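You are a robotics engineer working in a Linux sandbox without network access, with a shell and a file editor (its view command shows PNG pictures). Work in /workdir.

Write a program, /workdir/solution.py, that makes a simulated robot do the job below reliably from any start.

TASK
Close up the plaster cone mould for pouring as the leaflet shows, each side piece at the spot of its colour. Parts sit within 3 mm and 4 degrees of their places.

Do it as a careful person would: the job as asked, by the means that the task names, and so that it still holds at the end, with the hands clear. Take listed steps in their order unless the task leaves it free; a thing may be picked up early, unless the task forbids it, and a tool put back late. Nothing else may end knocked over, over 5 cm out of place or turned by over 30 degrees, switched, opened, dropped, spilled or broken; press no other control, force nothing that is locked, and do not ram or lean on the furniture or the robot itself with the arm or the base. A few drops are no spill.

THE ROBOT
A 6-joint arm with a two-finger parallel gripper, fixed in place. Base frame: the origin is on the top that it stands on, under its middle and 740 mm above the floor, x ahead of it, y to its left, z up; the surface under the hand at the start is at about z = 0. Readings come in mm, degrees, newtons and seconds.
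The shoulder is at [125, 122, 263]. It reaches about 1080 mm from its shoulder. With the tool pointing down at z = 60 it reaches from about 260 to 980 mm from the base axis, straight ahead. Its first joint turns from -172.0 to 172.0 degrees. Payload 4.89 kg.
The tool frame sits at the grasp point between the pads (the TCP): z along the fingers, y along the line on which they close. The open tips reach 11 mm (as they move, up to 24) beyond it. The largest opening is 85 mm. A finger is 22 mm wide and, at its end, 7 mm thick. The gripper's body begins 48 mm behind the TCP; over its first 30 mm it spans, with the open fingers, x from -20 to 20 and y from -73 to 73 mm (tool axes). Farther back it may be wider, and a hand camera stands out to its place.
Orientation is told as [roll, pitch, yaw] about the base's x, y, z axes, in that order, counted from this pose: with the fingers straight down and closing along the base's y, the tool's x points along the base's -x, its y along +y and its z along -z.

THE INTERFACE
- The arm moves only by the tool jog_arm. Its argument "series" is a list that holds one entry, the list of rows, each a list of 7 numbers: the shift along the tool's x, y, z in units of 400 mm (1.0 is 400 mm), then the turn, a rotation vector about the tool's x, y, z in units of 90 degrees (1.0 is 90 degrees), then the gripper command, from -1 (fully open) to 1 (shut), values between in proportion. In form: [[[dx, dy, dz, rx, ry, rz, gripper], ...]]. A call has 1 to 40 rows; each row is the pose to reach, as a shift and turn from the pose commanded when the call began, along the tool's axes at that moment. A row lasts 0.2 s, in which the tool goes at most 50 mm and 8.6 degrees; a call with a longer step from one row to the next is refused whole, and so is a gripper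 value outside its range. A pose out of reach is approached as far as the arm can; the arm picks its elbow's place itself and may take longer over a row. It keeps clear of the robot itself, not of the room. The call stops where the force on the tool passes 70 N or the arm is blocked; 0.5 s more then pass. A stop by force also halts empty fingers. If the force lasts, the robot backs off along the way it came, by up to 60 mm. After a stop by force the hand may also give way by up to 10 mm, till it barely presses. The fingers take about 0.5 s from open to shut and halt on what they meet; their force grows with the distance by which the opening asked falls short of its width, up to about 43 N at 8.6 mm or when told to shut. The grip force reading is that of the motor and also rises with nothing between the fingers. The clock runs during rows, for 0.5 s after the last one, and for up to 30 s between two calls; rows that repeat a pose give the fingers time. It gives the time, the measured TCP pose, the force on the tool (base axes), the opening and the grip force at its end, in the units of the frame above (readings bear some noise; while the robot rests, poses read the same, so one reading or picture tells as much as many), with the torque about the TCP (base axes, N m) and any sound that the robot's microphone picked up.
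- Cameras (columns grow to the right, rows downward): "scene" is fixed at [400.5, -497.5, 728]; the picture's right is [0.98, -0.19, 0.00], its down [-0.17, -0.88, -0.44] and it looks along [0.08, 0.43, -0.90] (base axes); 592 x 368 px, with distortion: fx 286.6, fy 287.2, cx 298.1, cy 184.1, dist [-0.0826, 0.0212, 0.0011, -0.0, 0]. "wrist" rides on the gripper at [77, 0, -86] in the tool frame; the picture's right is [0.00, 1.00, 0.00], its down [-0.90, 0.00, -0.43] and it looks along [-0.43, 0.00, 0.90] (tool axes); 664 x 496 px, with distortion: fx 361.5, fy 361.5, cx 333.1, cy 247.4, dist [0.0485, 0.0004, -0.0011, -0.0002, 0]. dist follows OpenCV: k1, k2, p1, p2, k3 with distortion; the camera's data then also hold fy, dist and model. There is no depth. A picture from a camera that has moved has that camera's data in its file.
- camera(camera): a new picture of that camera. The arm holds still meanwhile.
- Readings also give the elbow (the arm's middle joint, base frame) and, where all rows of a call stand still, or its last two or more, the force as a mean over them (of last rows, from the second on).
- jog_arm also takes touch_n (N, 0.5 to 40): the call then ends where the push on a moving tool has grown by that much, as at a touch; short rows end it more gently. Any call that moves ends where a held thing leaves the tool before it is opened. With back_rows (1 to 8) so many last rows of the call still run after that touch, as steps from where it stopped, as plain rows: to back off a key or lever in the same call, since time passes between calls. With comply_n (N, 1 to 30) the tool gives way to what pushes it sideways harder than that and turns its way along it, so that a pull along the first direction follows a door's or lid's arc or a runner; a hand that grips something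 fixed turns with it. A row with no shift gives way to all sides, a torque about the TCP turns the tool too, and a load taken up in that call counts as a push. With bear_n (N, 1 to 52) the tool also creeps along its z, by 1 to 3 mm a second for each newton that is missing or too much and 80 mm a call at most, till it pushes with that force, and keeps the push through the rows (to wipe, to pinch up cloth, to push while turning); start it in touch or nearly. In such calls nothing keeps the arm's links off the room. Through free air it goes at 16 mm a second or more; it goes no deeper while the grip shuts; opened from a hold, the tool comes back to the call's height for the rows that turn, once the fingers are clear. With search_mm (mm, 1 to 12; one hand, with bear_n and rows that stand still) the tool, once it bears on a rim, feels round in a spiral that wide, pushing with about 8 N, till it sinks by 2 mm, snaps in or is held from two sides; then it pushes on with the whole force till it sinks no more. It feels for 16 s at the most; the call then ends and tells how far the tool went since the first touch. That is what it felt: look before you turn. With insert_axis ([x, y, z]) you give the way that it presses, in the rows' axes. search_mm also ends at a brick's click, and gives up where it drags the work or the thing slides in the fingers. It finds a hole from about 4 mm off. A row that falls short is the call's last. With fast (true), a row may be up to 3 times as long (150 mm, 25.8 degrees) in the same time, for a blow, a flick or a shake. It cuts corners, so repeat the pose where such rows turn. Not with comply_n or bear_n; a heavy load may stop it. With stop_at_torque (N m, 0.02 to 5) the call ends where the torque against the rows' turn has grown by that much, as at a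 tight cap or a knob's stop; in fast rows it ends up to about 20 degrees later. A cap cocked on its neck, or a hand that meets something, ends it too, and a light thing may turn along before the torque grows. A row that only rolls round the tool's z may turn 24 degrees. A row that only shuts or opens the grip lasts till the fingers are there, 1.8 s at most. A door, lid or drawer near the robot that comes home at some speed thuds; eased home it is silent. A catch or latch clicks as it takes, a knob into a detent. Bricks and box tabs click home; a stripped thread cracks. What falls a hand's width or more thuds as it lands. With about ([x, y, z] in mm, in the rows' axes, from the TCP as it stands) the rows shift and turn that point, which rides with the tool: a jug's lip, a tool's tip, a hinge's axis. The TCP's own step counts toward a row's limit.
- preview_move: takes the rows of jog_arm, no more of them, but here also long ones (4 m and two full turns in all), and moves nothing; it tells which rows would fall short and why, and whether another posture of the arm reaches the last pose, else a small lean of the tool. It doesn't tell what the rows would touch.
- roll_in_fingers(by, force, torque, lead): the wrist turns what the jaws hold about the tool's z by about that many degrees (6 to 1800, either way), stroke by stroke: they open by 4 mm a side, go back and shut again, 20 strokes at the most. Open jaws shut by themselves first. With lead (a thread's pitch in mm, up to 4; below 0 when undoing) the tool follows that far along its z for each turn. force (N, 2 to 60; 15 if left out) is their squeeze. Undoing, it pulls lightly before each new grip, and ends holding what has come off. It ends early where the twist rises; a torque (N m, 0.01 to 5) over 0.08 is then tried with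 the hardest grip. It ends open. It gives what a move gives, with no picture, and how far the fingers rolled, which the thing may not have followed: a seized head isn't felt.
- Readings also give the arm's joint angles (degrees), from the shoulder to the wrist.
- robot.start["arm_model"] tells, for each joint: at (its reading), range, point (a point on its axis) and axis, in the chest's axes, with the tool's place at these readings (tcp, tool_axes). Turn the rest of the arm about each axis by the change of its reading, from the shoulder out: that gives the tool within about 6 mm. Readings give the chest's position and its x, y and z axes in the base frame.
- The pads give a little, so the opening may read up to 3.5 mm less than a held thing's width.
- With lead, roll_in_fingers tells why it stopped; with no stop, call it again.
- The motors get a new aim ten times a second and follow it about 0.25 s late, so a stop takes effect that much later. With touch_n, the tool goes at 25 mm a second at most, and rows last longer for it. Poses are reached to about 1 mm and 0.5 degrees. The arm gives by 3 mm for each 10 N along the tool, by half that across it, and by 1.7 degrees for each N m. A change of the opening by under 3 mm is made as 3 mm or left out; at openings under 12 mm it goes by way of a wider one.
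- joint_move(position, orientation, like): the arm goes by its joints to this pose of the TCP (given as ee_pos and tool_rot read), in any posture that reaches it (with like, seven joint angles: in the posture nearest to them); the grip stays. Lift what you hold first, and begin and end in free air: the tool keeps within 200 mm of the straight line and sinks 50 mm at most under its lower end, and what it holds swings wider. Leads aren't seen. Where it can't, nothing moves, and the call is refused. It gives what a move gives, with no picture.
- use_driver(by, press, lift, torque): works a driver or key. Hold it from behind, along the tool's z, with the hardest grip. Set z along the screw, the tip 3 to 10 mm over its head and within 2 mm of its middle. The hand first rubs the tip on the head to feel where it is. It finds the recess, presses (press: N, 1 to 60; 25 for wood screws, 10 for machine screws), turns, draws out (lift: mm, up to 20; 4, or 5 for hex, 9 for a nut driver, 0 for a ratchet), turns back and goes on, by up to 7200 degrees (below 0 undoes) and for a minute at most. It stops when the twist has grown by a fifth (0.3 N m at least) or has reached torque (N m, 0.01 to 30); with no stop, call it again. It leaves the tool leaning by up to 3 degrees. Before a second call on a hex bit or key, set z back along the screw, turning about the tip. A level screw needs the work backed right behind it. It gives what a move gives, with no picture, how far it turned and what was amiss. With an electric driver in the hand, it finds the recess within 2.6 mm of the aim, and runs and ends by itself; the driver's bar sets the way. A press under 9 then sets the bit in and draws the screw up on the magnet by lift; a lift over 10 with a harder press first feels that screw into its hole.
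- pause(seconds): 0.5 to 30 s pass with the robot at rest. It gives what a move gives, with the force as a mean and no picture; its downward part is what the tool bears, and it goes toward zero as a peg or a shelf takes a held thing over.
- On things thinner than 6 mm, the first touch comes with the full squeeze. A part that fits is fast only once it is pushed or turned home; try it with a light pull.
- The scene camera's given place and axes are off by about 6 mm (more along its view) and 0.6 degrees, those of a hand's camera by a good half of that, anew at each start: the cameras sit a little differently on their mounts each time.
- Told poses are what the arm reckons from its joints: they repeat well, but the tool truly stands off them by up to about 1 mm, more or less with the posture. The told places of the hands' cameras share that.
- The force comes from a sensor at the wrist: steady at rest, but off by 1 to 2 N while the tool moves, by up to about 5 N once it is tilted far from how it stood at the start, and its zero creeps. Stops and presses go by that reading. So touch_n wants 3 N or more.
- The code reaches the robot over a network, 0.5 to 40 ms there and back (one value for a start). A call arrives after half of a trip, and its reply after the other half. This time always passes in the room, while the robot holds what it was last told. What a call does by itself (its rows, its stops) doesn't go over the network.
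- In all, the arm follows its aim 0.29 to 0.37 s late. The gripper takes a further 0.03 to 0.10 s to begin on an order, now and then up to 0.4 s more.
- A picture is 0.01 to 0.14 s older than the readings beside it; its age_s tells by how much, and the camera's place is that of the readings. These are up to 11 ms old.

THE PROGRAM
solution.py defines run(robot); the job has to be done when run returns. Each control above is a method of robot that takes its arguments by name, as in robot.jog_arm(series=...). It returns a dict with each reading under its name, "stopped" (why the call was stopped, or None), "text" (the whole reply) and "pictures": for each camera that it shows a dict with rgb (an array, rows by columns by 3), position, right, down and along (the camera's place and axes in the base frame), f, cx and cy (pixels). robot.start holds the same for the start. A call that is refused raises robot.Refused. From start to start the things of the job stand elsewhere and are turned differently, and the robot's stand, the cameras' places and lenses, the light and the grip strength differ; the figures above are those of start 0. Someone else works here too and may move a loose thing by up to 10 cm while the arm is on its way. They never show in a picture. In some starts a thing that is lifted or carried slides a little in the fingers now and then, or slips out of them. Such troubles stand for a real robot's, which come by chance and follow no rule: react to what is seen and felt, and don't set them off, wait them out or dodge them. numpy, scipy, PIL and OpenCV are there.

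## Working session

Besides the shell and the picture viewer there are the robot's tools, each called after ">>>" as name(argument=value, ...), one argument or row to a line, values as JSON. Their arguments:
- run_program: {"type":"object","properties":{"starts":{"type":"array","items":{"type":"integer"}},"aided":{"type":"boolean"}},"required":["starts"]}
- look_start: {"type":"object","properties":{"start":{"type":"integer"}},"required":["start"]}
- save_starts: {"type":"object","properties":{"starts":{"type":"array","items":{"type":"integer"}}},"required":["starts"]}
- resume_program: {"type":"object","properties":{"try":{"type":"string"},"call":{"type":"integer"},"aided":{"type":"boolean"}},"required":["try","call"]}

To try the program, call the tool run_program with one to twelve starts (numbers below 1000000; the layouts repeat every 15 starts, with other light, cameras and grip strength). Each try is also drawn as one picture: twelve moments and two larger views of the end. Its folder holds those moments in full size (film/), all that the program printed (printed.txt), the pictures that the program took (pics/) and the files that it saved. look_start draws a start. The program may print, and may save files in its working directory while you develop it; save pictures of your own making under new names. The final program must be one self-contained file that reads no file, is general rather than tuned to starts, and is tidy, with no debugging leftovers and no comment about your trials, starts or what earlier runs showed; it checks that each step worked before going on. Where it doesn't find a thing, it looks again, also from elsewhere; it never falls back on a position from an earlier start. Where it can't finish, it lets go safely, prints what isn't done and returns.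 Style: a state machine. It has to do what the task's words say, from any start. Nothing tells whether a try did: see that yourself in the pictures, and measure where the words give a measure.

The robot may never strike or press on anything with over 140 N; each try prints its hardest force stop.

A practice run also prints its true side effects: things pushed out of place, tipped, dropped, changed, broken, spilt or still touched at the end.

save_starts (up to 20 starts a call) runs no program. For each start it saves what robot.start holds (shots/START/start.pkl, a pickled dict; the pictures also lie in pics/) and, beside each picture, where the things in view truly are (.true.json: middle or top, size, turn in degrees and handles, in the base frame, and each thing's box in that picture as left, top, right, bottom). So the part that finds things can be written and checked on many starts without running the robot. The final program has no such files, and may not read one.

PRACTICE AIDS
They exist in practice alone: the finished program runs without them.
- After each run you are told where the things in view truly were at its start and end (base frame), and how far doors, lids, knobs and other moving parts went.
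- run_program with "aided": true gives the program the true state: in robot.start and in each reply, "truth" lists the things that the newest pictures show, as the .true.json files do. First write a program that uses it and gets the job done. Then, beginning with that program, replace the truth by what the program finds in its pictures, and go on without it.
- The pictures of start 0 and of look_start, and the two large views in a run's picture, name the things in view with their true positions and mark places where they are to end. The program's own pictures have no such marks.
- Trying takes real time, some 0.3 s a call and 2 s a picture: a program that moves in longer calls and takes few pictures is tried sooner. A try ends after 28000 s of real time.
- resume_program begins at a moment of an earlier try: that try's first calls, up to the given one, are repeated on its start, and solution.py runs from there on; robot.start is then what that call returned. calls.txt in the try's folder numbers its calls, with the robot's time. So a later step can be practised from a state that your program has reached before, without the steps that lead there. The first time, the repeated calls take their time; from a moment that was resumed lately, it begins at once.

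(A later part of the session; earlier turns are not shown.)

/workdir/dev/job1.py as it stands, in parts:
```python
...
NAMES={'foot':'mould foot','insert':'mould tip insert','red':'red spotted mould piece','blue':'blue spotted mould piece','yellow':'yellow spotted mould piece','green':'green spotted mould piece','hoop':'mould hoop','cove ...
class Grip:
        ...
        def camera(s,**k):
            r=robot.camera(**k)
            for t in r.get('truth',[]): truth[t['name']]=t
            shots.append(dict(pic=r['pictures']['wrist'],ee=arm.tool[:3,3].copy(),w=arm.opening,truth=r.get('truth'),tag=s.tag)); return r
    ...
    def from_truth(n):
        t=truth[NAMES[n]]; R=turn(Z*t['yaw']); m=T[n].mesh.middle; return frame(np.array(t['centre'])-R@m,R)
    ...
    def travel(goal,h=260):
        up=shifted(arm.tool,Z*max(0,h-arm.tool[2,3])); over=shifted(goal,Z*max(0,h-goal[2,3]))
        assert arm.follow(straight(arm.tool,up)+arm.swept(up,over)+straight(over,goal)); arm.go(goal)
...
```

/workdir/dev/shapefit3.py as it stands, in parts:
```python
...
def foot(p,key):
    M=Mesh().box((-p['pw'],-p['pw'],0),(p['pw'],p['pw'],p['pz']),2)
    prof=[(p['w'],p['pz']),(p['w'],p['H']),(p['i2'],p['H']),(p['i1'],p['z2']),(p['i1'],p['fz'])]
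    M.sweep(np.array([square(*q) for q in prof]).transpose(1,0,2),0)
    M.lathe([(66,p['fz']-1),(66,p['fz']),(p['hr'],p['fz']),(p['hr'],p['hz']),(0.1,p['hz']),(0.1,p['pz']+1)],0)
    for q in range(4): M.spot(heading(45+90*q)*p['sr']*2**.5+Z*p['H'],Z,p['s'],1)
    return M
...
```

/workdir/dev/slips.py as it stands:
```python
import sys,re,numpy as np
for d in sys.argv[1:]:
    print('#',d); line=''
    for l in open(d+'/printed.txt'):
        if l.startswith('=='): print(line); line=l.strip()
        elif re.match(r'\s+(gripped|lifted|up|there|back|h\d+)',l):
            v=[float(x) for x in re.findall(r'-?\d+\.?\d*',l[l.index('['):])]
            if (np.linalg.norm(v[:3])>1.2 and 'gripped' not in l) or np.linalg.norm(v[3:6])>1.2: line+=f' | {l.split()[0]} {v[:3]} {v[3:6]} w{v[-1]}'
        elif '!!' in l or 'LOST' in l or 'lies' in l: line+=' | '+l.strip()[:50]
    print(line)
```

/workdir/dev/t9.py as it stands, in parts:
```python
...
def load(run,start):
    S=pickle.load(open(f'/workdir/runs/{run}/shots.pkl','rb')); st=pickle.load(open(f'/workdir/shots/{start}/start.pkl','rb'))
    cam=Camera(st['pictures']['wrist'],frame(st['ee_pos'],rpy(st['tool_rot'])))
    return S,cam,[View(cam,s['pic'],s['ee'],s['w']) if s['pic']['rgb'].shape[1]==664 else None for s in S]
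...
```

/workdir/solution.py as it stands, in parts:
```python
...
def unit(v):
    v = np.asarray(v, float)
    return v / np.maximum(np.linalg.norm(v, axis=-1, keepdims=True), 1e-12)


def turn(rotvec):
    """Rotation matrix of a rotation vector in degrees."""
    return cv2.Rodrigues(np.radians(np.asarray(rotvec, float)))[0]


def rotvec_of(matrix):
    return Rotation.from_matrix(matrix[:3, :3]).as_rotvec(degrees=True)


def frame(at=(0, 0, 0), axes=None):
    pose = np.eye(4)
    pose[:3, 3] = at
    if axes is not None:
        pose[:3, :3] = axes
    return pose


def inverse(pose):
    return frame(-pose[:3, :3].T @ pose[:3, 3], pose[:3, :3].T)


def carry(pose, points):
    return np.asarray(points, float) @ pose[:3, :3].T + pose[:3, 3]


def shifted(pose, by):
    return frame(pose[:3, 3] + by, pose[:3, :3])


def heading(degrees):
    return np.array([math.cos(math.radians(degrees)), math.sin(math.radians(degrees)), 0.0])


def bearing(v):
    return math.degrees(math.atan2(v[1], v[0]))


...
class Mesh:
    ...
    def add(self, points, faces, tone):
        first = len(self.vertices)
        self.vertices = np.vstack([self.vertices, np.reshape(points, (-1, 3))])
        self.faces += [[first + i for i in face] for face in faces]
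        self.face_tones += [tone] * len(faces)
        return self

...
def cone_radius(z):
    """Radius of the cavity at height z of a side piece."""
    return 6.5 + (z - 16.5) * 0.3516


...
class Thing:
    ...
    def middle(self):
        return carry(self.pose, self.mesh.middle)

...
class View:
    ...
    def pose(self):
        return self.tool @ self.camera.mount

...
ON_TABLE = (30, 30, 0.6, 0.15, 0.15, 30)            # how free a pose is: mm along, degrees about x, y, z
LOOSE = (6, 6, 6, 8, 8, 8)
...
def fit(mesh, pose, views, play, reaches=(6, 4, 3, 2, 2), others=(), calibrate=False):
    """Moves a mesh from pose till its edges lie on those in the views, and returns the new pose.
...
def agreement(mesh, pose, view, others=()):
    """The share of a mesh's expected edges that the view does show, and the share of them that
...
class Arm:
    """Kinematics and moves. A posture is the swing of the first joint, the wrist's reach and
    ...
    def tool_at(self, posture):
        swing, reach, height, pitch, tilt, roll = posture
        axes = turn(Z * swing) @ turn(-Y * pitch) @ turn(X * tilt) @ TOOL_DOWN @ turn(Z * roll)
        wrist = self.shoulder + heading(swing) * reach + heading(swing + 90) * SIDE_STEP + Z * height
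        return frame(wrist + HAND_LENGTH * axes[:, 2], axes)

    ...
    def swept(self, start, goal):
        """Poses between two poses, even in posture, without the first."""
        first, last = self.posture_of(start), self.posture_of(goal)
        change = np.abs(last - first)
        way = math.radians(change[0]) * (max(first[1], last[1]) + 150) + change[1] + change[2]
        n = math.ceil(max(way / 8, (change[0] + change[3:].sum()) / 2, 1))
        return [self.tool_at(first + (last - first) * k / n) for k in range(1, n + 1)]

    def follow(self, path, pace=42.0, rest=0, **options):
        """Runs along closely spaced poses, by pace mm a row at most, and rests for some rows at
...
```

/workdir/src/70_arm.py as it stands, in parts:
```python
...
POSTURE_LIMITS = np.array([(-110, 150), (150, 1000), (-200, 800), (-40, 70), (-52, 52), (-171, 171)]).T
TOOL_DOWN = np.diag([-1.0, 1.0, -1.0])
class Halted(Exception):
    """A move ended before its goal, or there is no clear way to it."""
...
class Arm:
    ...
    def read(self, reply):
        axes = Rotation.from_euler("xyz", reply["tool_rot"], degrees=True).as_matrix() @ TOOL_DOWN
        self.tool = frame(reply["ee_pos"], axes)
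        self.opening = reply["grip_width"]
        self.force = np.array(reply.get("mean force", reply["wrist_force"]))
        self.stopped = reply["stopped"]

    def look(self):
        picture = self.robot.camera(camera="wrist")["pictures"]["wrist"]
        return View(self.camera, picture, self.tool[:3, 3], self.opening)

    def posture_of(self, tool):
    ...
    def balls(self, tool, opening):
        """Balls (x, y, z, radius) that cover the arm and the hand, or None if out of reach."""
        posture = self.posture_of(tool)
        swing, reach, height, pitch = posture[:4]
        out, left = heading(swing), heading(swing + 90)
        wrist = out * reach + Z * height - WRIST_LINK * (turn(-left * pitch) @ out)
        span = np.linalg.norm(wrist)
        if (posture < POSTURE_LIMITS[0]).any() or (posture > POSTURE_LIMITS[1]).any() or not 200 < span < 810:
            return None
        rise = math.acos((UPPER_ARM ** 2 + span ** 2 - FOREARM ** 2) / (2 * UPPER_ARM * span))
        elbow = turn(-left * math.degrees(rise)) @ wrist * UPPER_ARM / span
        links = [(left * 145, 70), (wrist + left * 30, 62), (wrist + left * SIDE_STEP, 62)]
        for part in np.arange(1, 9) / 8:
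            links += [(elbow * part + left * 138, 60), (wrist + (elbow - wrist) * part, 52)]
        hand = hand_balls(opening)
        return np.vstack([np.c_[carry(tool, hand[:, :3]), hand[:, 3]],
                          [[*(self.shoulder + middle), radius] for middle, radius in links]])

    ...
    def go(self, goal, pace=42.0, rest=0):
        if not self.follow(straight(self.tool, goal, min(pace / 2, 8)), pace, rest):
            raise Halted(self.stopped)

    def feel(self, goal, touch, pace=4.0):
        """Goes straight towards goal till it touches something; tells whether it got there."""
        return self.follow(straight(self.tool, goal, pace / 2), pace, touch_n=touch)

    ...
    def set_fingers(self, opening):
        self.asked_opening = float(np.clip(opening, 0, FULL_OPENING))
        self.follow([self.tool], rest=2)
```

```bash
cd /workdir && python - <<'E'
import pickle,re,math
out=pickle.load(open('runs/012_start1/out.pkl','rb'))
tab={}
for tilt,pitch,h,roll,t in out:
    m=re.search(r'\(row (\d+): ([^;]*)',t)
    if not m: v='  ok '
    else:
        k=int(m.group(1)); r=420-10*(k-2)
        v=f'{r:4d}'+('b' if 'body' in m.group(2) else 'r' if 'reach' in m.group(2) else '?')
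        if k==1: v='  x  '+m.group(2)[:0]
    tab.setdefault((tilt,roll,pitch),[]).append(v)
print('least wrist reach at heights -100,0,80,200,400')
for k in sorted(tab): print(k,*tab[k])
print({re.search(r'\(row (\d+): ([^;]*)',t).group(2) for *_,t in out if '(row' in t})
E
```

```text
least wrist reach at heights -100,0,80,200,400
(-60, 0, -60)  280b  220b  230b   ok    ok 
(-60, 0, -40)  230b  220b  200b  160b   ok 
(-60, 0, -20)  250b  250b  210b  140b   ok 
(-60, 0, 0)  270b  260b  240b   ok    ok 
(-60, 0, 20)  260b  240b  240b  110b   ok 
(-60, 0, 40)  310b  240b  230b  160b   ok 
(-60, 0, 60)  410b  330b  210b  160b   ok 
(-30, 0, -60)  290b  310b  290b  270b   ok 
(-30, 0, -40)  250b  250b  240b  250b   ok 
(-30, 0, -20)  250b  250b  210b  170b   ok 
(-30, 0, 0)  270b  260b  230b  150b   ok 
(-30, 0, 20)  270b  240b  240b  120b   ok 
(-30, 0, 40)  250b  230b  230b  160b   ok 
(-30, 0, 60)  240?  220b  200b  160b   ok 
(0, -90, -60)  300b  300b  330b  280b   ok 
(0, -90, -40)  230b  260b  280b  280b   ok 
(0, -90, -20)  250b  250b  200b  230b   ok 
(0, -90, 0)  270b  260b  230b  170b   ok 
(0, -90, 20)  270b  240b  240b  110b   ok 
(0, -90, 40)  250b  230b  230b  160b   ok 
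(0, -90, 60)  240?  220b  200b  160b   ok 
(0, 0, -60)  270b  280b  300b  280b   ok 
(0, 0, -40)  230b  250b  260b  250b   ok 
(0, 0, -20)  250b  250b  230b  180b   ok 
(0, 0, 0)  270b  260b  230b  170b   ok 
(0, 0, 20)  270b  240b  240b  130b   ok 
(0, 0, 40)  250b  230b  230b  160b   ok 
(0, 0, 60)  240?  220b  200b  160b   ok 
(0, 90, -60)  300b  300b  330b  280b   ok 
(0, 90, -40)  230b  260b  280b  280b   ok 
(0, 90, -20)  250b  250b  200b  230b   ok 
(0, 90, 0)  270b  260b  230b  170b   ok 
(0, 90, 20)  270b  240b  240b  110b   ok 
(0, 90, 40)  250b  230b  230b  160b   ok 
(0, 90, 60)  240?  220b  200b  160b   ok 
(0, 170, -60)   x     x     x     x     x  
(0, 170, -40)   x     x     x     x     x  
(0, 170, -20)   x     x     x     x     x  
(0, 170, 0)   x     x     x     x     x  
(0, 170, 20)   x     x     x     x     x  
(0, 170, 40)   x     x     x     x     x  
(0, 170, 60)   x     x     x     x     x  
(30, 0, -60)  210b  230b  280b  230b   ok 
(30, 0, -40)  230b  220b  220b  220b   ok 
(30, 0, -20)  250b  250b  210b  180b   ok 
(30, 0, 0)  270b  260b  230b  120b   ok 
(30, 0, 20)  270b  250b  240b  110b   ok 
(30, 0, 40)  250b  230b  230b  160b   ok 
(30, 0, 60)  240?  220b  200b  160b   ok 
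(60, 0, -60)  210b  180b  130b   ok    ok 
(60, 0, -40)  230b  210b  130b   ok    ok 
(60, 0, -20)  250b  250b  190b   ok    ok 
(60, 0, 0)  270b  250b  230b   ok    ok 
(60, 0, 20)  270b  250b  240b   ok    ok 
(60, 0, 40)  250b  230b  230b  150b   ok 
(60, 0, 60)  230?  220b  200b  160b   ok 
{'joint 4 at its end (1 is at the shoulder)', "the arm would meet the robot's body", 'joint 6 at its end (1 is at the shoulder)'}
```

```bash
cd /workdir && python - <<'E'
s=open('src/70_arm.py').read()
s=s.replace("""        if (posture < POSTURE_LIMITS[0]).any() or (posture > POSTURE_LIMITS[1]).any() or not 200 < span < 810:
            return None
""","""        cramped = wrist[2] < 200 and wrist @ out < 172 or height < 350 and reach < 255 - 1.3 * pitch
        if cramped or not 200 < span < 810 or (posture != np.clip(posture, *POSTURE_LIMITS)).any():
            return None
""")
open('src/70_arm.py','w').write(s)
E
cat > dev/job4.py <<'E'
    import random; random.seed(1)
    try:
      home={n:T[n].pose.copy() for n in T}; dead=set()
      for rnd in range(6):
       for k,n in enumerate(('red','blue','yellow','green')):
        if n in dead: continue
        H=(15,25,45)[(rnd+k)%3]; lean,tz=8,62
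        p=T[n]; w.tag=n
        out=heading(45+90*['red','blue','yellow','green'].index(n))
        inner=math.sqrt(cone_radius(tz)**2-10**2); outer=56.4
        travel(frame(p.middle*[1,1,0]+Z*260,TOOL_DOWN@turn(-Z*bearing(p.middle))),200); arm.look()
        t=truth[NAMES[n]]
        if t['tilt']>5 or t['centre'][2]!=48: print(n,'lies',t['centre'],t['tilt']); dead.add(n); continue
        p.pose=from_truth(n)
        grips=[Grip(out*(inner+outer)/2+Z*tz,s*turn(np.cross(Z,out)*lean)@out,turn(np.cross(Z,out)*lean)@-Z,outer-inner,outer-inner+18) for s in (1,-1) for lean in (8,0)]
        grips=[g for g in grips if arm.balls(p.pose@g.tool,40) is not None]
        if not grips: continue
        g=min(grips,key=lambda g:abs(arm.posture_of(p.pose@g.tool)[5])+1000*g.tool[2,2]**2)
        depth=95-tz; arm.asked_opening=g.opening
        others=[t for t in T.values() if t is not p]
        travel(shifted(p.pose@g.tool,Z*(depth+10)),200); v=arm.look()
        p.pose=fit(p.mesh,p.pose,[v],ON_TABLE,(8,6,4,3,2,2),others)
        ok=arm.feel(p.pose@g.tool,6,8); arm.set_fingers(0); print('==',n,'H',H,ok,arm.opening,w.last['grip_force'],w.t)
        hold=inverse(arm.tool)@p.pose; start=frame(home[n][:3,3]+home[n][:3,:3]@p.mesh.middle-p.pose[:3,:3]@p.mesh.middle,p.pose[:3,:3])
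        def inhand(tag):
            nonlocal hold
            v=arm.look(); old=v.tool@hold; p.pose=fit(p.mesh,old,[v],LOOSE,(14,10,8,6,4,3,2,2)); hold=inverse(v.tool)@p.pose
            R=v.tool[:3,:3].T; t=truth[NAMES[n]]
            print('   ',tag,(R@(p.middle-carry(old,p.mesh.middle))).round(1),(R@rotvec_of(p.pose@inverse(old))).round(1),np.round(agreement(p.mesh,p.pose,v),2),arm.opening)
            if agreement(p.mesh,p.pose,v)[0]<.55 or arm.opening<27: print('    !! odd',t['centre'],t['tilt'],arm.opening,arm.force); raise Halted()
        try:
            inhand('gripped'); arm.go(shifted(arm.tool,Z*H),12); inhand('lifted')
            d=unit((foot.middle-p.middle)*[1,1,0]); side=np.cross(Z,d)
            for j,o in enumerate((35,-35,35,-35,0)):
                arm.go(shifted(start,side*o+Z*H)@inverse(hold),16); inhand(f'h{j}')
            arm.feel(shifted(start,-Z*3)@inverse(hold),6,3); arm.set_fingers(g.opening)
        except (Halted,AssertionError):
            arm.set_fingers(g.opening+10); arm.go(shifted(arm.tool,Z*60)); arm.look(); t=truth[NAMES[n]]; print('    LOST',t['centre'],t['tilt'],p.middle.round(),w.t)
        arm.go(shifted(arm.tool,Z*60))
    finally:
        pickle.dump(shots,open('shots.pkl','wb'))
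E
(cat src/*.py; sed '/^    try:/,$d' dev/job1.py | sed "s/if r\['stopped'\] or 'reach' in r\['text'\]: print.*/if r['stopped'] and 'as was asked' not in r['stopped']: print('   !!',r['stopped'][11:47])/"; cat dev/job4.py) > solution.py; sed -i 's/l.strip()\[:50\]/l.strip()[:70]/' dev/slips.py
```

```text
(no output)
```

>>> run_program(
  starts=[1,31,3,46],
  aided=true,
)

```text
start 1: the program ran to its end; ended at 516 s after 455 calls; force stops 0; side effects: none; picture: runs/013_start1/film.png
truly, at the start (base frame, mm): mould foot middle [532.0, 31.0, 18.0], turned -60.0 degrees; mould tip insert middle [759.0, 230.0, 12.0], turned 133.0 degrees; red spotted mould piece middle [355.0, -22.0, 48.0], turned 95.0 degrees; blue spotted mould piece middle [715.0, 102.0, 48.0], turned 80.0 degrees; yellow spotted mould piece middle [572.0, 258.0, 48.0], turned 122.0 degrees; green spotted mould piece middle [523.0, -179.0, 48.0], turned 72.0 degrees; mould hoop middle [301.0, -191.0, 9.0], turned 4.0 degrees; mould cover middle [714.0, 331.0, 18.0], turned 6.0 degrees; pouring funnel middle [844.0, 194.0, 31.0], turned 180.0 degrees; leaflet middle [385.0, 317.0, 133.0], turned 38.0 degrees; drilled block middle [805.0, 155.0, 16.0], turned 64.0 degrees
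truly, at the end (base frame, mm): mould foot middle [532.0, 31.0, 18.0], turned -60.0 degrees; mould tip insert middle [759.0, 230.0, 12.0], turned 133.0 degrees; red spotted mould piece middle [355.0, -22.0, 48.0], turned 95.0 degrees; blue spotted mould piece middle [714.0, 103.0, 48.0], turned 80.0 degrees; yellow spotted mould piece middle [573.0, 258.0, 48.0], turned 121.0 degrees; green spotted mould piece middle [523.0, -179.0, 48.0], turned 71.0 degrees; mould hoop middle [301.0, -191.0, 9.0], turned 4.0 degrees; mould cover middle [714.0, 331.0, 18.0], turned 6.0 degrees; pouring funnel middle [844.0, 194.0, 31.0], turned 180.0 degrees; drilled block middle [805.0, 155.0, 16.0], turned 64.0 degrees
[-0. -0. -0.] [0.88 0.74] 35.6
== blue H 45 True 35.6 44.3 371.5
    gripped [0.2 0.4 0.2] [ 0.4 -0.  -0.6] [0.87 0.76] 35.6
    lifted [0.  0.  0.1] [0. 0. 0.] [0.86 0.76] 35.6
    h0 [ 0. -0. -0.] [ 0. -0.  0.] [0.84 0.76] 35.6
    h1 [-0.  0. -0.] [-0. -0. -0.] [0.87 0.76] 35.6
    h2 [ 0. -0. -0.] [ 0. -0. -0.] [0.84 0.76] 35.6
    h3 [-0.1 -0.6  5.3] [ 2.4 -0.3  0.1] [0.89 0.76] 33.5
    h4 [-0.1 -0.   0.2] [0.  0.1 0. ] [0.9  0.76] 33.5
== yellow H 15 True 35.6 44.6 399.7
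    gripped [-0.3  1.2  0.6] [ 0.2  0.2 -0.7] [0.78 0.79] 35.6
    lifted [ 0.1 -0.  -0.1] [ 0.  0. -0.] [0.75 0.79] 35.6
    h0 [-0. -0.  0.] [-0.   0.   0.1] [0.76 0.79] 35.6
    h1 [-0.1  0.   0.1] [0.  0.1 0. ] [0.79 0.79] 35.6
    h2 [ 0.1  0.  -0.1] [-0.  -0.1 -0. ] [0.75 0.79] 35.6
    h3 [-0.1  0.   0.1] [0. 0. 0.] [0.76 0.79] 35.6
    h4 [ 0.1 -0.  -0.1] [-0. -0. -0.] [0.74 0.79] 35.6
== green H 25 True 35.3 45.2 425.9
    gripped [-0.2 -0.3  0.7] [ 0.   0.1 -0. ] [0.86 0.7 ] 35.3
    lifted [ 0.1 -0.  -0.1] [ 0. -0.  0.] [0.9 0.7] 35.3
    h0 [ 4.6  1.8 -6. ] [-4.7 -4.1 -0.6] [0.31 0.75] 25.9
    !! odd [493.0, -180.0, 51.0] 10 25.9 [2.2 1.  2.9]
    LOST [501.0, -178.0, 48.0] 0 [ 489. -172.   80.] 431.3
== blue H 15 True 35.6 45.2 447.6
    gripped [0.2 0.7 0.1] [ 0.4  0.2 -0.2] [0.88 0.76] 35.6
    lifted [ 0. -0. -0.] [-0.  0. -0.] [0.88 0.76] 35.6
    h0 [-0.   0.   0.1] [ 0.  0. -0.] [0.87 0.76] 35.6
    h1 [ 0.  0. -0.] [-0. -0. -0.] [0.86 0.76] 35.6
    h2 [-0. -0.  0.] [0. 0. 0.] [0.86 0.76] 35.6
    h3 [ 0.  0. -0.] [-0. -0. -0.] [0.86 0.76] 35.6
    h4 [-0.  -0.   0.1] [0. 0. 0.] [0.87 0.77] 35.3
== yellow H 25 True 35.3 44.6 473.0
    gripped [-0.2  1.   0.6] [ 0.1  0.1 -0.1] [0.8  0.79] 35.3
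    lifted [ 0.1 -0.  -0.1] [ 0. -0. -0.] [0.75 0.79] 35.3
    h0 [ 0. -0. -0.] [-0.  -0.   0.1] [0.74 0.79] 35.3
    h1 [-0.2  0.   0.3] [0.  0.1 0.1] [0.76 0.79] 35.3
    h2 [ 0.1 -0.  -0.2] [-0.  -0.1 -0.1] [0.76 0.79] 35.3
    h3 [-0.1 -0.   0.2] [0.  0.1 0.1] [0.79 0.79] 35.3
    h4 [ 0.1  0.  -0.3] [-0.  -0.1 -0.1] [0.74 0.79] 35.3
== green H 45 True 35.6 44.3 499.6
    gripped [ 0.  -0.7  0.6] [-0.   0.1  0.3] [0.85 0.74] 35.6
    lifted [-0.1  0.   0.1] [-0.1  0.1 -0.1] [0.86 0.74] 35.6
    h0 [-0.1  0.   0.1] [-0.   0.1 -0. ] [0.86 0.73] 35.6
    h1 [ 0.1 -0.1 -0.2] [ 0.1 -0.1  0.1] [0.86 0.74] 35.6
    h2 [-0.1  0.1  0.2] [-0.1  0.1 -0.1] [0.86 0.73] 35.6
    h3 [ 0.1 -0.1 -0.2] [ 0.1 -0.1  0.1] [0.85 0.74] 35.6
    h4 [ 0.  0. -0.] [-0. -0.  0.] [0.85 0.74] 35.6

start 31: the program ran to its end; ended at 356 s after 319 calls; force stops 0; side effects: none; picture: runs/013_start31/film.png
truly, at the start (base frame, mm): mould foot middle [532.0, 31.0, 18.0], turned -60.0 degrees; mould tip insert middle [759.0, 230.0, 12.0], turned 133.0 degrees; red spotted mould piece middle [355.0, -22.0, 48.0], turned 95.0 degrees; blue spotted mould piece middle [715.0, 102.0, 48.0], turned 80.0 degrees; yellow spotted mould piece middle [572.0, 258.0, 48.0], turned 122.0 degrees; green spotted mould piece middle [523.0, -179.0, 48.0], turned 72.0 degrees; mould hoop middle [301.0, -191.0, 9.0], turned 4.0 degrees; mould cover middle [714.0, 331.0, 18.0], turned 6.0 degrees; pouring funnel middle [844.0, 194.0, 31.0], turned 180.0 degrees
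truly, at the end (base frame, mm): mould foot middle [532.0, 31.0, 18.0], turned -60.0 degrees; mould tip insert middle [759.0, 230.0, 12.0], turned 133.0 degrees; red spotted mould piece middle [355.0, -22.0, 48.0], turned 95.0 degrees; blue spotted mould piece middle [714.0, 101.0, 48.0], turned 54.0 degrees; yellow spotted mould piece middle [650.0, 208.0, 25.0], turned 79.0 degrees; green spotted mould piece middle [523.0, -179.0, 48.0], turned 72.0 degrees; mould hoop middle [301.0, -191.0, 9.0], turned 4.0 degrees; mould cover middle [714.0, 331.0, 18.0], turned 6.0 degrees; pouring funnel middle [844.0, 194.0, 31.0], turned 180.0 degrees; drilled block middle [805.0, 155.0, 16.0], turned 64.0 degrees
0.3  0.4  0.4] [0.82 0.76] 35.5
    lifted [0. 0. 0.] [-0.1  0.  -0.1] [0.85 0.76] 35.5
    h0 [-0.  0.  0.] [ 0.  0. -0.] [0.83 0.76] 35.5
    h1 [-0. -0.  0.] [ 0. -0.  0.] [0.84 0.76] 35.5
    h2 [ 0.  0. -0.] [-0. -0. -0.] [0.83 0.76] 35.5
    h3 [ 0. -0. -0.] [0.  0.  0.1] [0.84 0.76] 35.5
    h4 [-0.  0.  0.] [-0.  0. -0.] [0.84 0.76] 35.5
== blue H 25 True 35.5 28.1 226.7
    gripped [ 0.4 -0.2  0.2] [ 0.3  0.1 -1.3] [0.82 0.75] 35.5
    lifted [ 0. -0.  0.] [-0.   0.1  0. ] [0.85 0.75] 35.5
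   !! row 3: the held thing left the tool;
    LOST [725.0, 82.0, 48.0] 0 [715. 103.  72.] 232.8
== green H 15 True 35.5 27.4 244.3
    gripped [-0.2 -0.6  0.6] [-0.2  0.3  0. ] [0.84 0.76] 35.5
    lifted [ 0.  0. -0.] [-0. -0.  0.] [0.87 0.76] 35.5
    h0 [ 3.3  2.4 -4.6] [-0.5 -2.6 -5.9] [0.18 0.76] 31.2
    !! odd [492.0, -178.0, 51.0] 12 31.2 [ 1.9 -0.8  2.6]
    LOST [502.0, -175.0, 48.0] 0 [ 490. -173.   68.] 250.1
== blue H 45 True 35.1 27.9 266.4
    gripped [0.2 0.4 0. ] [ 0.3  0.1 -0.7] [0.83 0.77] 35.1
    lifted [-0.   0.   0.1] [-0.   0.1  0.1] [0.83 0.77] 35.1
    h0 [-0.  0.  0.] [ 0.  0. -0.] [0.84 0.77] 35.1
   !! row 5: the held thing left the tool;
    LOST [723.0, 90.0, 48.0] 0 [724.  68.  93.] 273.1
== green H 25 True 35.5 28.0 284.8
    gripped [-0.3 -0.3  0.6] [-0.2  0.2  0. ] [0.83 0.76] 35.5
    lifted [0. 0. 0.] [-0.1  0.  -0. ] [0.86 0.75] 35.5
    h0 [-0. -0.  0.] [ 0. -0. -0.] [0.85 0.75] 35.5
    h1 [-0. -0.  0.] [-0.  0.  0.] [0.86 0.75] 35.5
    h2 [ 0.  -0.  -0.1] [-0. -0.  0.] [0.85 0.75] 35.5
    h3 [-0.  0.  0.] [-0. -0.  0.] [0.85 0.75] 35.5
    h4 [-0.  0.  0.] [-0.  0. -0.] [0.85 0.75] 35.5
== blue H 15 True 35.5 27.7 315.0
    gripped [0.1 0.9 0.2] [ 0.2  0.  -0.8] [0.82 0.77] 35.5
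    lifted [-0.  -0.   0.1] [0.  0.1 0. ] [0.83 0.77] 35.5
    h0 [-0.  0.  0.] [0. 0. 0.] [0.81 0.77] 35.5
    h1 [ 0.   0.  -0.1] [-0.  -0.1  0. ] [0.83 0.77] 35.5
    h2 [ 0.  -0.   0.1] [ 0.  0. -0.] [0.83 0.78] 35.5
    h3 [ 0.   0.  -0.1] [-0.  -0.1  0. ] [0.85 0.77] 35.5
    h4 [-0.  -0.   0.1] [0.  0.1 0. ] [0.83 0.77] 35.5
== green H 45 True 35.5 27.5 339.4
    gripped [-0.1 -0.1  0.7] [-0.3  0.4  0.6] [0.83 0.76] 35.5
    lifted [-0.   0.1  0. ] [-0.1  0.  -0.1] [0.85 0.76] 35.5
    h0 [-0.  0.  0.] [ 0.  0. -0.] [0.82 0.76] 35.5
    h1 [-0. -0.  0.] [ 0. -0.  0.] [0.85 0.76] 35.5
    h2 [0. 0. 0.] [-0.  0. -0.] [0.83 0.76] 35.5
    h3 [ 0. -0. -0.] [ 0.  -0.   0.1] [0.84 0.76] 35.5
    h4 [-0.  0.  0.] [-0.  0. -0.] [0.84 0.76] 35.5

start 3: the program ran to its end; ended at 480 s after 445 calls; force stops 0; side effects: none; picture: runs/013_start3/film.png
truly, at the start (base frame, mm): mould foot middle [284.0, 296.0, 18.0], turned -84.0 degrees; mould tip insert middle [416.0, 544.0, 12.0], turned 46.0 degrees; red spotted mould piece middle [319.0, 124.0, 48.0], turned -137.0 degrees; blue spotted mould piece middle [310.0, 505.0, 48.0], turned -27.0 degrees; yellow spotted mould piece middle [194.0, 570.0, 48.0], turned -92.0 degrees; green spotted mould piece middle [450.0, 242.0, 48.0], turned 16.0 degrees; mould hoop middle [256.0, -19.0, 9.0], turned 155.0 degrees; mould cover middle [255.0, 760.0, 18.0], turned -51.0 degrees; pouring funnel middle [440.0, 462.0, 31.0], turned -173.0 degrees; leaflet middle [-20.0, 434.0, 133.0], turned 96.0 degrees; drilled block middle [385.0, 670.0, 16.0], turned 90.0 degrees
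truly, at the end (base frame, mm): mould foot middle [284.0, 296.0, 18.0], turned -84.0 degrees; red spotted mould piece middle [319.0, 124.0, 48.0], turned -137.0 degrees; blue spotted mould piece middle [333.0, 499.0, 48.0], turned -20.0 degrees; yellow spotted mould piece middle [195.0, 569.0, 48.0], turned -91.0 degrees; green spotted mould piece middle [450.0, 242.0, 48.0], turned 16.0 degrees; mould hoop middle [256.0, -19.0, 9.0], turned 155.0 degrees; mould cover middle [255.0, 760.0, 18.0], turned -51.0 degrees; pouring funnel middle [440.0, 462.0, 31.0], turned -173.0 degrees
] [0.91 0.87] 35.2
    lifted [-0.  0.  0.] [-0.   0.1 -0. ] [0.9  0.87] 35.2
    h0 [-0.  0.  0.] [-0. -0. -0.] [0.9  0.87] 35.2
    h1 [-0.1  0.   0.1] [-0.  0. -0.] [0.91 0.87] 35.2
    h2 [ 0.1 -0.  -0.1] [ 0. -0.  0.] [0.9  0.87] 35.2
    h3 [-0.1  0.   0.1] [-0.   0.1 -0. ] [0.91 0.87] 35.2
    h4 [ 0.  -0.  -0.1] [ 0. -0.  0.] [0.91 0.87] 35.2
== yellow H 15 True 35.2 43.6 362.8
    gripped [-0.2 -1.   1. ] [-0.4  0.3 -0.2] [0.77 0.85] 35.2
    lifted [0. 0. 0.] [-0.   0.  -0.1] [0.77 0.85] 35.2
    h0 [ 0.  -0.  -0.1] [ 0. -0.  0.] [0.77 0.85] 35.2
    h1 [-0.1  0.   0.2] [-0.   0.1 -0.1] [0.76 0.85] 35.2
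    h2 [ 0.1  0.  -0.1] [ 0.  -0.   0.1] [0.75 0.85] 35.2
    h3 [-0.  -0.   0.1] [-0.  0. -0.] [0.77 0.85] 35.2
    h4 [ 0.  -0.  -0.1] [ 0. -0.  0.] [0.75 0.85] 35.2
== green H 25 True 35.2 44.2 388.4
    gripped [0.  0.3 0.7] [ 0.   0.2 -0.2] [0.81 0.84] 35.2
    lifted [ 0.  -0.  -0.1] [ 0. -0. -0.] [0.81 0.84] 35.2
    h0 [0. 0. 0.] [-0.  0. -0.] [0.82 0.84] 35.2
    h1 [ 0.1 -0.5  3.1] [ 2.3  0.2 -0.1] [0.82 0.83] 34.4
    h2 [-0.  -0.   0.1] [0. 0. 0.] [0.82 0.83] 34.4
    h3 [ 0.   0.  -0.1] [-0. -0. -0.] [0.79 0.83] 34.4
    h4 [-0. -0. -0.] [-0. -0.  0.] [0.82 0.82] 34.4
== blue H 15 True 35.2 43.6 417.0
    gripped [-0.2 -0.8  1. ] [-0.1  0.3 -0.1] [0.91 0.87] 35.2
    lifted [-0.   0.   0.1] [-0.  0. -0.] [0.91 0.87] 35.2
    h0 [ 0.  -0.  -0.1] [ 0. -0. -0.] [0.9  0.87] 35.2
    h1 [-0.   0.  -0.1] [ 0. -0.  0.] [0.88 0.87] 35.2
    h2 [-2.8  0.1  0.7] [-2.1 -3.7 -4.3] [0.25 0.73] 31.9
    !! odd [335.0, 497.0, 49.0] 3 31.9 [-1.4  0.6  3.9]
    LOST [333.0, 499.0, 48.0] 0 [347. 503.  63.] 425.7
== yellow H 25 True 35.2 43.9 436.4
    gripped [-0.1 -1.   1.3] [-0.1  0.3  0.2] [0.76 0.85] 35.2
    lifted [-0.   0.   0.1] [-0.   0.  -0.1] [0.76 0.85] 35.2
    h0 [ 0.  -0.  -0.1] [ 0. -0.  0.] [0.76 0.85] 35.2
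    h1 [-0.  -0.   0.1] [-0.   0.  -0.1] [0.74 0.85] 35.2
    h2 [ 0.   0.  -0.1] [-0.  -0.1  0. ] [0.77 0.85] 35.2
    h3 [-0.   0.   0.1] [-0.   0.1 -0. ] [0.78 0.85] 35.2
    h4 [ 0. -0. -0.] [ 0. -0. -0.] [0.75 0.85] 35.2
== green H 45 True 34.8 43.8 462.9
    gripped [-0.1  0.7  0.6] [ 0.1  0.3 -0. ] [0.81 0.87] 34.8
    lifted [ 0.  0. -0.] [ 0. -0. -0.] [0.79 0.87] 34.8
    h0 [-0. -0.  0.] [ 0.  0. -0.] [0.81 0.87] 34.8
    h1 [ 0.  0. -0.] [-0.  0. -0.] [0.76 0.87] 34.8
    h2 [ 0. -0. -0.] [0. 0. 0.] [0.8  0.87] 34.8
    h3 [-0.  0. -0.] [-0. -0. -0.] [0.79 0.87] 34.8
    h4 [-0.  -0.   0.1] [ 0. -0.  0.] [0.8  0.87] 34.8

start 46: the program ran to its end; ended at 515 s after 451 calls; force stops 0; side effects: none; picture: runs/013_start46/film.png
truly, at the start (base frame, mm): mould foot middle [532.0, 31.0, 18.0], turned -60.0 degrees; mould tip insert middle [759.0, 230.0, 12.0], turned 133.0 degrees; red spotted mould piece middle [355.0, -22.0, 48.0], turned 95.0 degrees; blue spotted mould piece middle [715.0, 102.0, 48.0], turned 80.0 degrees; yellow spotted mould piece middle [572.0, 258.0, 48.0], turned 122.0 degrees; green spotted mould piece middle [523.0, -179.0, 48.0], turned 72.0 degrees; mould hoop middle [301.0, -191.0, 9.0], turned 4.0 degrees; mould cover middle [714.0, 331.0, 18.0], turned 6.0 degrees; pouring funnel middle [844.0, 194.0, 31.0], turned 180.0 degrees; leaflet middle [385.0, 317.0, 133.0], turned 38.0 degrees; plaster cone cast middle [587.0, 573.0, 49.0], turned 45.0 degrees
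truly, at the end (base frame, mm): mould foot middle [532.0, 31.0, 18.0], turned -60.0 degrees; mould tip insert middle [759.0, 230.0, 12.0], turned 133.0 degrees; red spotted mould piece middle [355.0, -22.0, 48.0], turned 95.0 degrees; blue spotted mould piece middle [716.0, 102.0, 48.0], turned 82.0 degrees; yellow spotted mould piece middle [572.0, 259.0, 48.0], turned 121.0 degrees; green spotted mould piece middle [523.0, -179.0, 48.0], turned 71.0 degrees; mould hoop middle [301.0, -191.0, 9.0], turned 4.0 degrees; mould cover middle [714.0, 331.0, 18.0], turned 6.0 degrees; pouring funnel middle [844.0, 194.0, 31.0], turned 180.0 degrees; drilled block middle [805.0, 155.0, 16.0], turned 64.0 degrees
 0.4  1.1 -0. ] [ 0.4 -0.1 -0.9] [0.82 0.78] 35.6
    lifted [ 0.  0. -0.] [-0.  0. -0.] [0.8  0.78] 35.6
    h0 [-0. -0.  0.] [0.  0.  0.1] [0.79 0.78] 35.6
    h1 [ 0.   0.  -0.1] [-0.  -0.  -0.1] [0.82 0.78] 35.6
    h2 [-0. -0.  0.] [0.  0.  0.1] [0.8  0.78] 35.6
    h3 [ 0.1  0.  -0.1] [-0.  -0.  -0.1] [0.81 0.78] 35.6
    h4 [-0.  -0.   0.1] [0. 0. 0.] [0.8  0.78] 35.6
== yellow H 15 True 35.3 35.0 390.2
    gripped [-0.   1.1  0.9] [ 0.4  0.1 -0.6] [0.77 0.77] 35.3
    lifted [ 0.1 -0.  -0.2] [-0.  -0.1  0. ] [0.75 0.77] 35.3
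    h0 [-0. -0.  0.] [0. 0. 0.] [0.76 0.77] 35.3
    h1 [ 0. -0.  0.] [ 0.  -0.  -0.1] [0.74 0.77] 35.3
    h2 [-0.  0.  0.] [-0.  0.  0.] [0.75 0.77] 35.3
    h3 [-0.  0. -0.] [-0. -0.  0.] [0.75 0.77] 35.3
    h4 [ 0. -0.  0.] [ 0.   0.1 -0. ] [0.74 0.77] 35.3
== green H 25 True 35.3 34.4 415.9
    gripped [ 0.3 -1.   0.3] [-0.3 -0.  -0.2] [0.79 0.77] 35.3
    lifted [-0.  0.  0.] [-0.1 -0.   0. ] [0.83 0.77] 35.3
    h0 [ 0. -0. -0.] [ 0. -0.  0.] [0.82 0.77] 35.3
    h1 [-0.  0. -0.] [-0. -0.  0.] [0.82 0.77] 35.3
    h2 [-0.1  0.   0.1] [-0.   0.1 -0.1] [0.81 0.77] 35.3
    h3 [ 0.  0. -0.] [-0. -0.  0.] [0.81 0.77] 35.3
    h4 [ 0. -0. -0.] [ 0. -0.  0.] [0.82 0.77] 35.3
== blue H 15 True 35.3 35.6 446.2
    gripped [0.4 0.1 0.2] [ 0.2  0.  -0.2] [0.83 0.75] 35.3
    lifted [ 0. -0.  0.] [-0.  0.  0.] [0.84 0.75] 35.3
    h0 [ 0.  0. -0.] [ 0. -0. -0.] [0.83 0.75] 35.3
    h1 [ 0.  0. -0.] [-0.  0. -0.] [0.83 0.75] 35.3
    h2 [-0.  0.  0.] [-0. -0.  0.] [0.83 0.75] 35.3
    h3 [0. 0. 0.] [ 0.  0. -0.] [0.84 0.75] 35.3
    h4 [-0. -0.  0.] [0. 0. 0.] [0.82 0.75] 35.3
== yellow H 25 True 35.3 35.2 471.9
    gripped [0.2 0.4 0.6] [ 0.1 -0.   0. ] [0.76 0.79] 35.3
    lifted [ 0. -0.  0.] [ 0.  0. -0.] [0.76 0.79] 35.3
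    h0 [ 0.  0. -0.] [-0.  0.  0.] [0.74 0.79] 35.3
    h1 [-0.1 -0.   0.2] [0.1 0.1 0. ] [0.75 0.79] 35.3
    h2 [ 0.1  0.  -0.3] [-0.1 -0.1 -0.1] [0.76 0.79] 35.3
    h3 [-0.2  0.   0.3] [0.1 0.1 0.1] [0.74 0.79] 35.3
    h4 [ 0.1 -0.  -0.3] [-0.1 -0.1 -0. ] [0.74 0.79] 35.3
== green H 45 True 35.6 34.7 498.7
    gripped [-0.4 -0.6  0.5] [ 0.   0.1 -0.5] [0.78 0.78] 35.6
    lifted [ 0.  0. -0.] [-0.  -0.  -0.1] [0.8  0.78] 35.6
    h0 [ 0. -0. -0.] [-0.  0.  0.] [0.79 0.78] 35.6
    h1 [ 0.  -0.  -0.1] [ 0.  -0.1  0. ] [0.81 0.78] 35.6
    h2 [-0.1  0.   0.1] [ 0.   0.1 -0.1] [0.8  0.78] 35.6
    h3 [ 0.   0.  -0.1] [-0.  -0.1  0. ] [0.81 0.78] 35.6
    h4 [-0.1  0.   0.1] [-0.   0.1 -0. ] [0.8  0.78] 35.6
```

```bash
cd /workdir && python dev/slips.py runs/013_start{1,31,3,46}
```

```text
# runs/013_start1

== blue H 25 True 35.3 44.9 35.5
== yellow H 45 True 35.6 44.7 62.0
== green H 15 True 35.6 44.8 90.6
== blue H 45 True 35.3 44.3 119.6
== yellow H 15 True 35.6 44.4 147.6
== green H 25 True 35.3 44.6 173.4
== blue H 15 True 35.3 44.5 203.4
== yellow H 25 True 35.6 45.0 229.0
== green H 45 True 35.6 44.9 255.8
== blue H 25 True 35.6 44.5 287.2
== yellow H 45 True 35.6 44.8 313.7
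== green H 15 True 35.6 44.2 342.2
== blue H 45 True 35.6 44.3 371.5 | h3 [-0.1, -0.6, 5.3] [2.4, -0.3, 0.1] w33.5
== yellow H 15 True 35.6 44.6 399.7
== green H 25 True 35.3 45.2 425.9 | h0 [4.6, 1.8, -6.0] [-4.7, -4.1, -0.6] w25.9 | !! odd [493.0, -180.0, 51.0] 10 25.9 [2.2 1.  2.9] | LOST [501.0, -178.0, 48.0] 0 [ 489. -172.   80.] 431.3
== blue H 15 True 35.6 45.2 447.6
== yellow H 25 True 35.3 44.6 473.0
== green H 45 True 35.6 44.3 499.6
# runs/013_start31

== blue H 25 True 35.5 27.6 35.9
== yellow H 45 True 35.1 27.5 62.3 | !! row 5: the held thing left the tool; | LOST [650.0, 208.0, 25.0] 90 [606. 252.  94.] 72.8
== green H 15 True 35.5 27.8 85.3 | h2 [3.4, -2.7, -0.8] [2.8, 1.6, 6.3] w31.2 | !! odd [494.0, -180.0, 51.0] 14 31.2 [ 1.3 -0.3  2.3] | LOST [506.0, -179.0, 48.0] 0 [ 485. -176.   65.] 93.9
== blue H 45 True 35.5 28.0 109.6 | yellow lies [650.0, 208.0, 25.0] 90
== green H 25 True 35.1 27.8 141.3 | gripped [-0.2, -0.4, 0.5] [-0.8, 0.7, 0.7] w35.1
== blue H 15 True 35.1 27.7 170.4
== green H 45 True 35.5 27.9 195.0
== blue H 25 True 35.5 28.1 226.7 | gripped [0.4, -0.2, 0.2] [0.3, 0.1, -1.3] w35.5 | !! row 3: the held thing left the tool; | LOST [725.0, 82.0, 48.0] 0 [715. 103.  72.] 232.8
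== green H 15 True 35.5 27.4 244.3 | h0 [3.3, 2.4, -4.6] [-0.5, -2.6, -5.9] w31.2 | !! odd [492.0, -178.0, 51.0] 12 31.2 [ 1.9 -0.8  2.6] | LOST [502.0, -175.0, 48.0] 0 [ 490. -173.   68.] 250.1
== blue H 45 True 35.1 27.9 266.4 | !! row 5: the held thing left the tool; | LOST [723.0, 90.0, 48.0] 0 [724.  68.  93.] 273.1
== green H 25 True 35.5 28.0 284.8
== blue H 15 True 35.5 27.7 315.0
== green H 45 True 35.5 27.5 339.4
# runs/013_start3

== blue H 25 True 0.0 35.4 34.4 | gripped [1.8, -1.7, -2.1] [-1.8, -1.2, 1.9] w0.0 | !! odd [327.0, 418.0, 48.0] 0 0.0 [ 0.36 -0.06  0.85] | LOST [327.0, 418.0, 48.0] 0 [308. 504.  50.] 37.2
== yellow H 45 True 35.2 43.2 48.2
== green H 15 True 35.2 43.7 75.2
== blue H 45 True 35.2 43.9 102.4
== yellow H 15 True 35.2 43.1 129.5
== green H 25 True 35.5 43.9 155.4
== blue H 15 True 35.2 43.3 183.7
== yellow H 25 True 35.5 43.6 207.5
== green H 45 True 35.2 43.5 233.4
== blue H 25 True 35.2 43.8 263.0 | h2 [5.6, -2.1, -12.1] [1.7, -7.1, -0.2] w25.2 | !! odd [340.0, 502.0, 50.0] 8 25.2 [-0.3  0.7  3.6] | LOST [337.0, 507.0, 48.0] 0 [340. 499.  86.] 272.5
== yellow H 45 True 35.2 43.9 283.5
== green H 15 True 35.5 43.7 309.2
== blue H 45 True 35.2 43.8 336.7
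== yellow H 15 True 35.2 43.6 362.8
== green H 25 True 35.2 44.2 388.4 | h1 [0.1, -0.5, 3.1] [2.3, 0.2, -0.1] w34.4
== blue H 15 True 35.2 43.6 417.0 | h2 [-2.8, 0.1, 0.7] [-2.1, -3.7, -4.3] w31.9 | !! odd [335.0, 497.0, 49.0] 3 31.9 [-1.4  0.6  3.9] | LOST [333.0, 499.0, 48.0] 0 [347. 503.  63.] 425.7
== yellow H 25 True 35.2 43.9 436.4
== green H 45 True 34.8 43.8 462.9
# runs/013_start46

== blue H 25 True 0.0 28.0 35.6 | gripped [-2.6, 2.1, -0.0] [-3.2, -3.0, -1.4] w0.0 | !! odd [687.0, 186.0, 48.0] 0 0.0 [0.61 0.12 0.37] | LOST [687.0, 186.0, 48.0] 0 [717. 102.  48.] 38.5
== yellow H 45 True 35.6 34.6 51.1
== green H 15 True 35.6 34.5 79.4
== blue H 45 True 35.6 34.8 108.6
== yellow H 15 True 35.3 34.7 137.6
== green H 25 True 34.9 34.2 163.5
== blue H 15 True 35.3 34.3 193.8
== yellow H 25 True 35.3 34.5 219.9
== green H 45 True 35.6 34.8 247.3
== blue H 25 True 35.6 34.6 278.6
== yellow H 45 True 35.6 33.9 305.1
== green H 15 True 35.6 34.7 333.1
== blue H 45 True 35.6 34.8 362.0
== yellow H 15 True 35.3 35.0 390.2
== green H 25 True 35.3 34.4 415.9
== blue H 15 True 35.3 35.6 446.2
== yellow H 25 True 35.3 35.2 471.9
== green H 45 True 35.6 34.7 498.7
```

```bash
cd /workdir && cat > dev/job5.py <<'E'
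import pickle
def run(robot):
    shots=[]; arm=Arm(robot); truth={t['name']:t for t in robot.start['truth']}
    def shot(tag):
        r=robot.camera(camera='wrist')
        for t in r['truth']: truth[t['name']]=t
        shots.append(dict(pic=r['pictures']['wrist'],ee=arm.tool[:3,3].copy(),w=arm.opening,truth=r['truth'],tag=tag))
    def to(goal): arm.follow(arm.swept(arm.tool,goal)); arm.go(goal)
    arm.go(frame([*arm.tool[:2,3],430],arm.tool[:3,:3]))
    s=arm.posture_of(arm.tool)[0]
    for roll in (-90,0,90,170):
        to(arm.tool_at([s,480,480,0,0,roll])); shot('A')
    L=truth.get('leaflet'); b=bearing(np.array(L['centre'])-arm.shoulder)
    for db,r,az,el,d in ((-18,800,0,75,480),(-35,620,-20,85,450),(-35,520,-90,70,450),(-65,400,-60,65,450),(-80,360,-90,55,520),(0,800,40,65,480)):
        t=arm.shoulder*[1,1,0]+heading(b+db)*r; a=b+db+az
        al=heading(a)*math.cos(math.radians(el))-Z*math.sin(math.radians(el)); right=heading(a+90)
        g=frame(t-al*d,np.array([right,np.cross(al,right),al]).T)@inverse(arm.camera.mount)
        if arm.balls(g,85) is None: continue
        to(g); shot('B')
    pickle.dump(dict(shots=shots,start={k:robot.start[k] for k in ('ee_pos','tool_rot','pictures')}),open('survey.pkl','wb'))
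E
cat src/*.py dev/job5.py > solution.py
```

```text
(no output)
```

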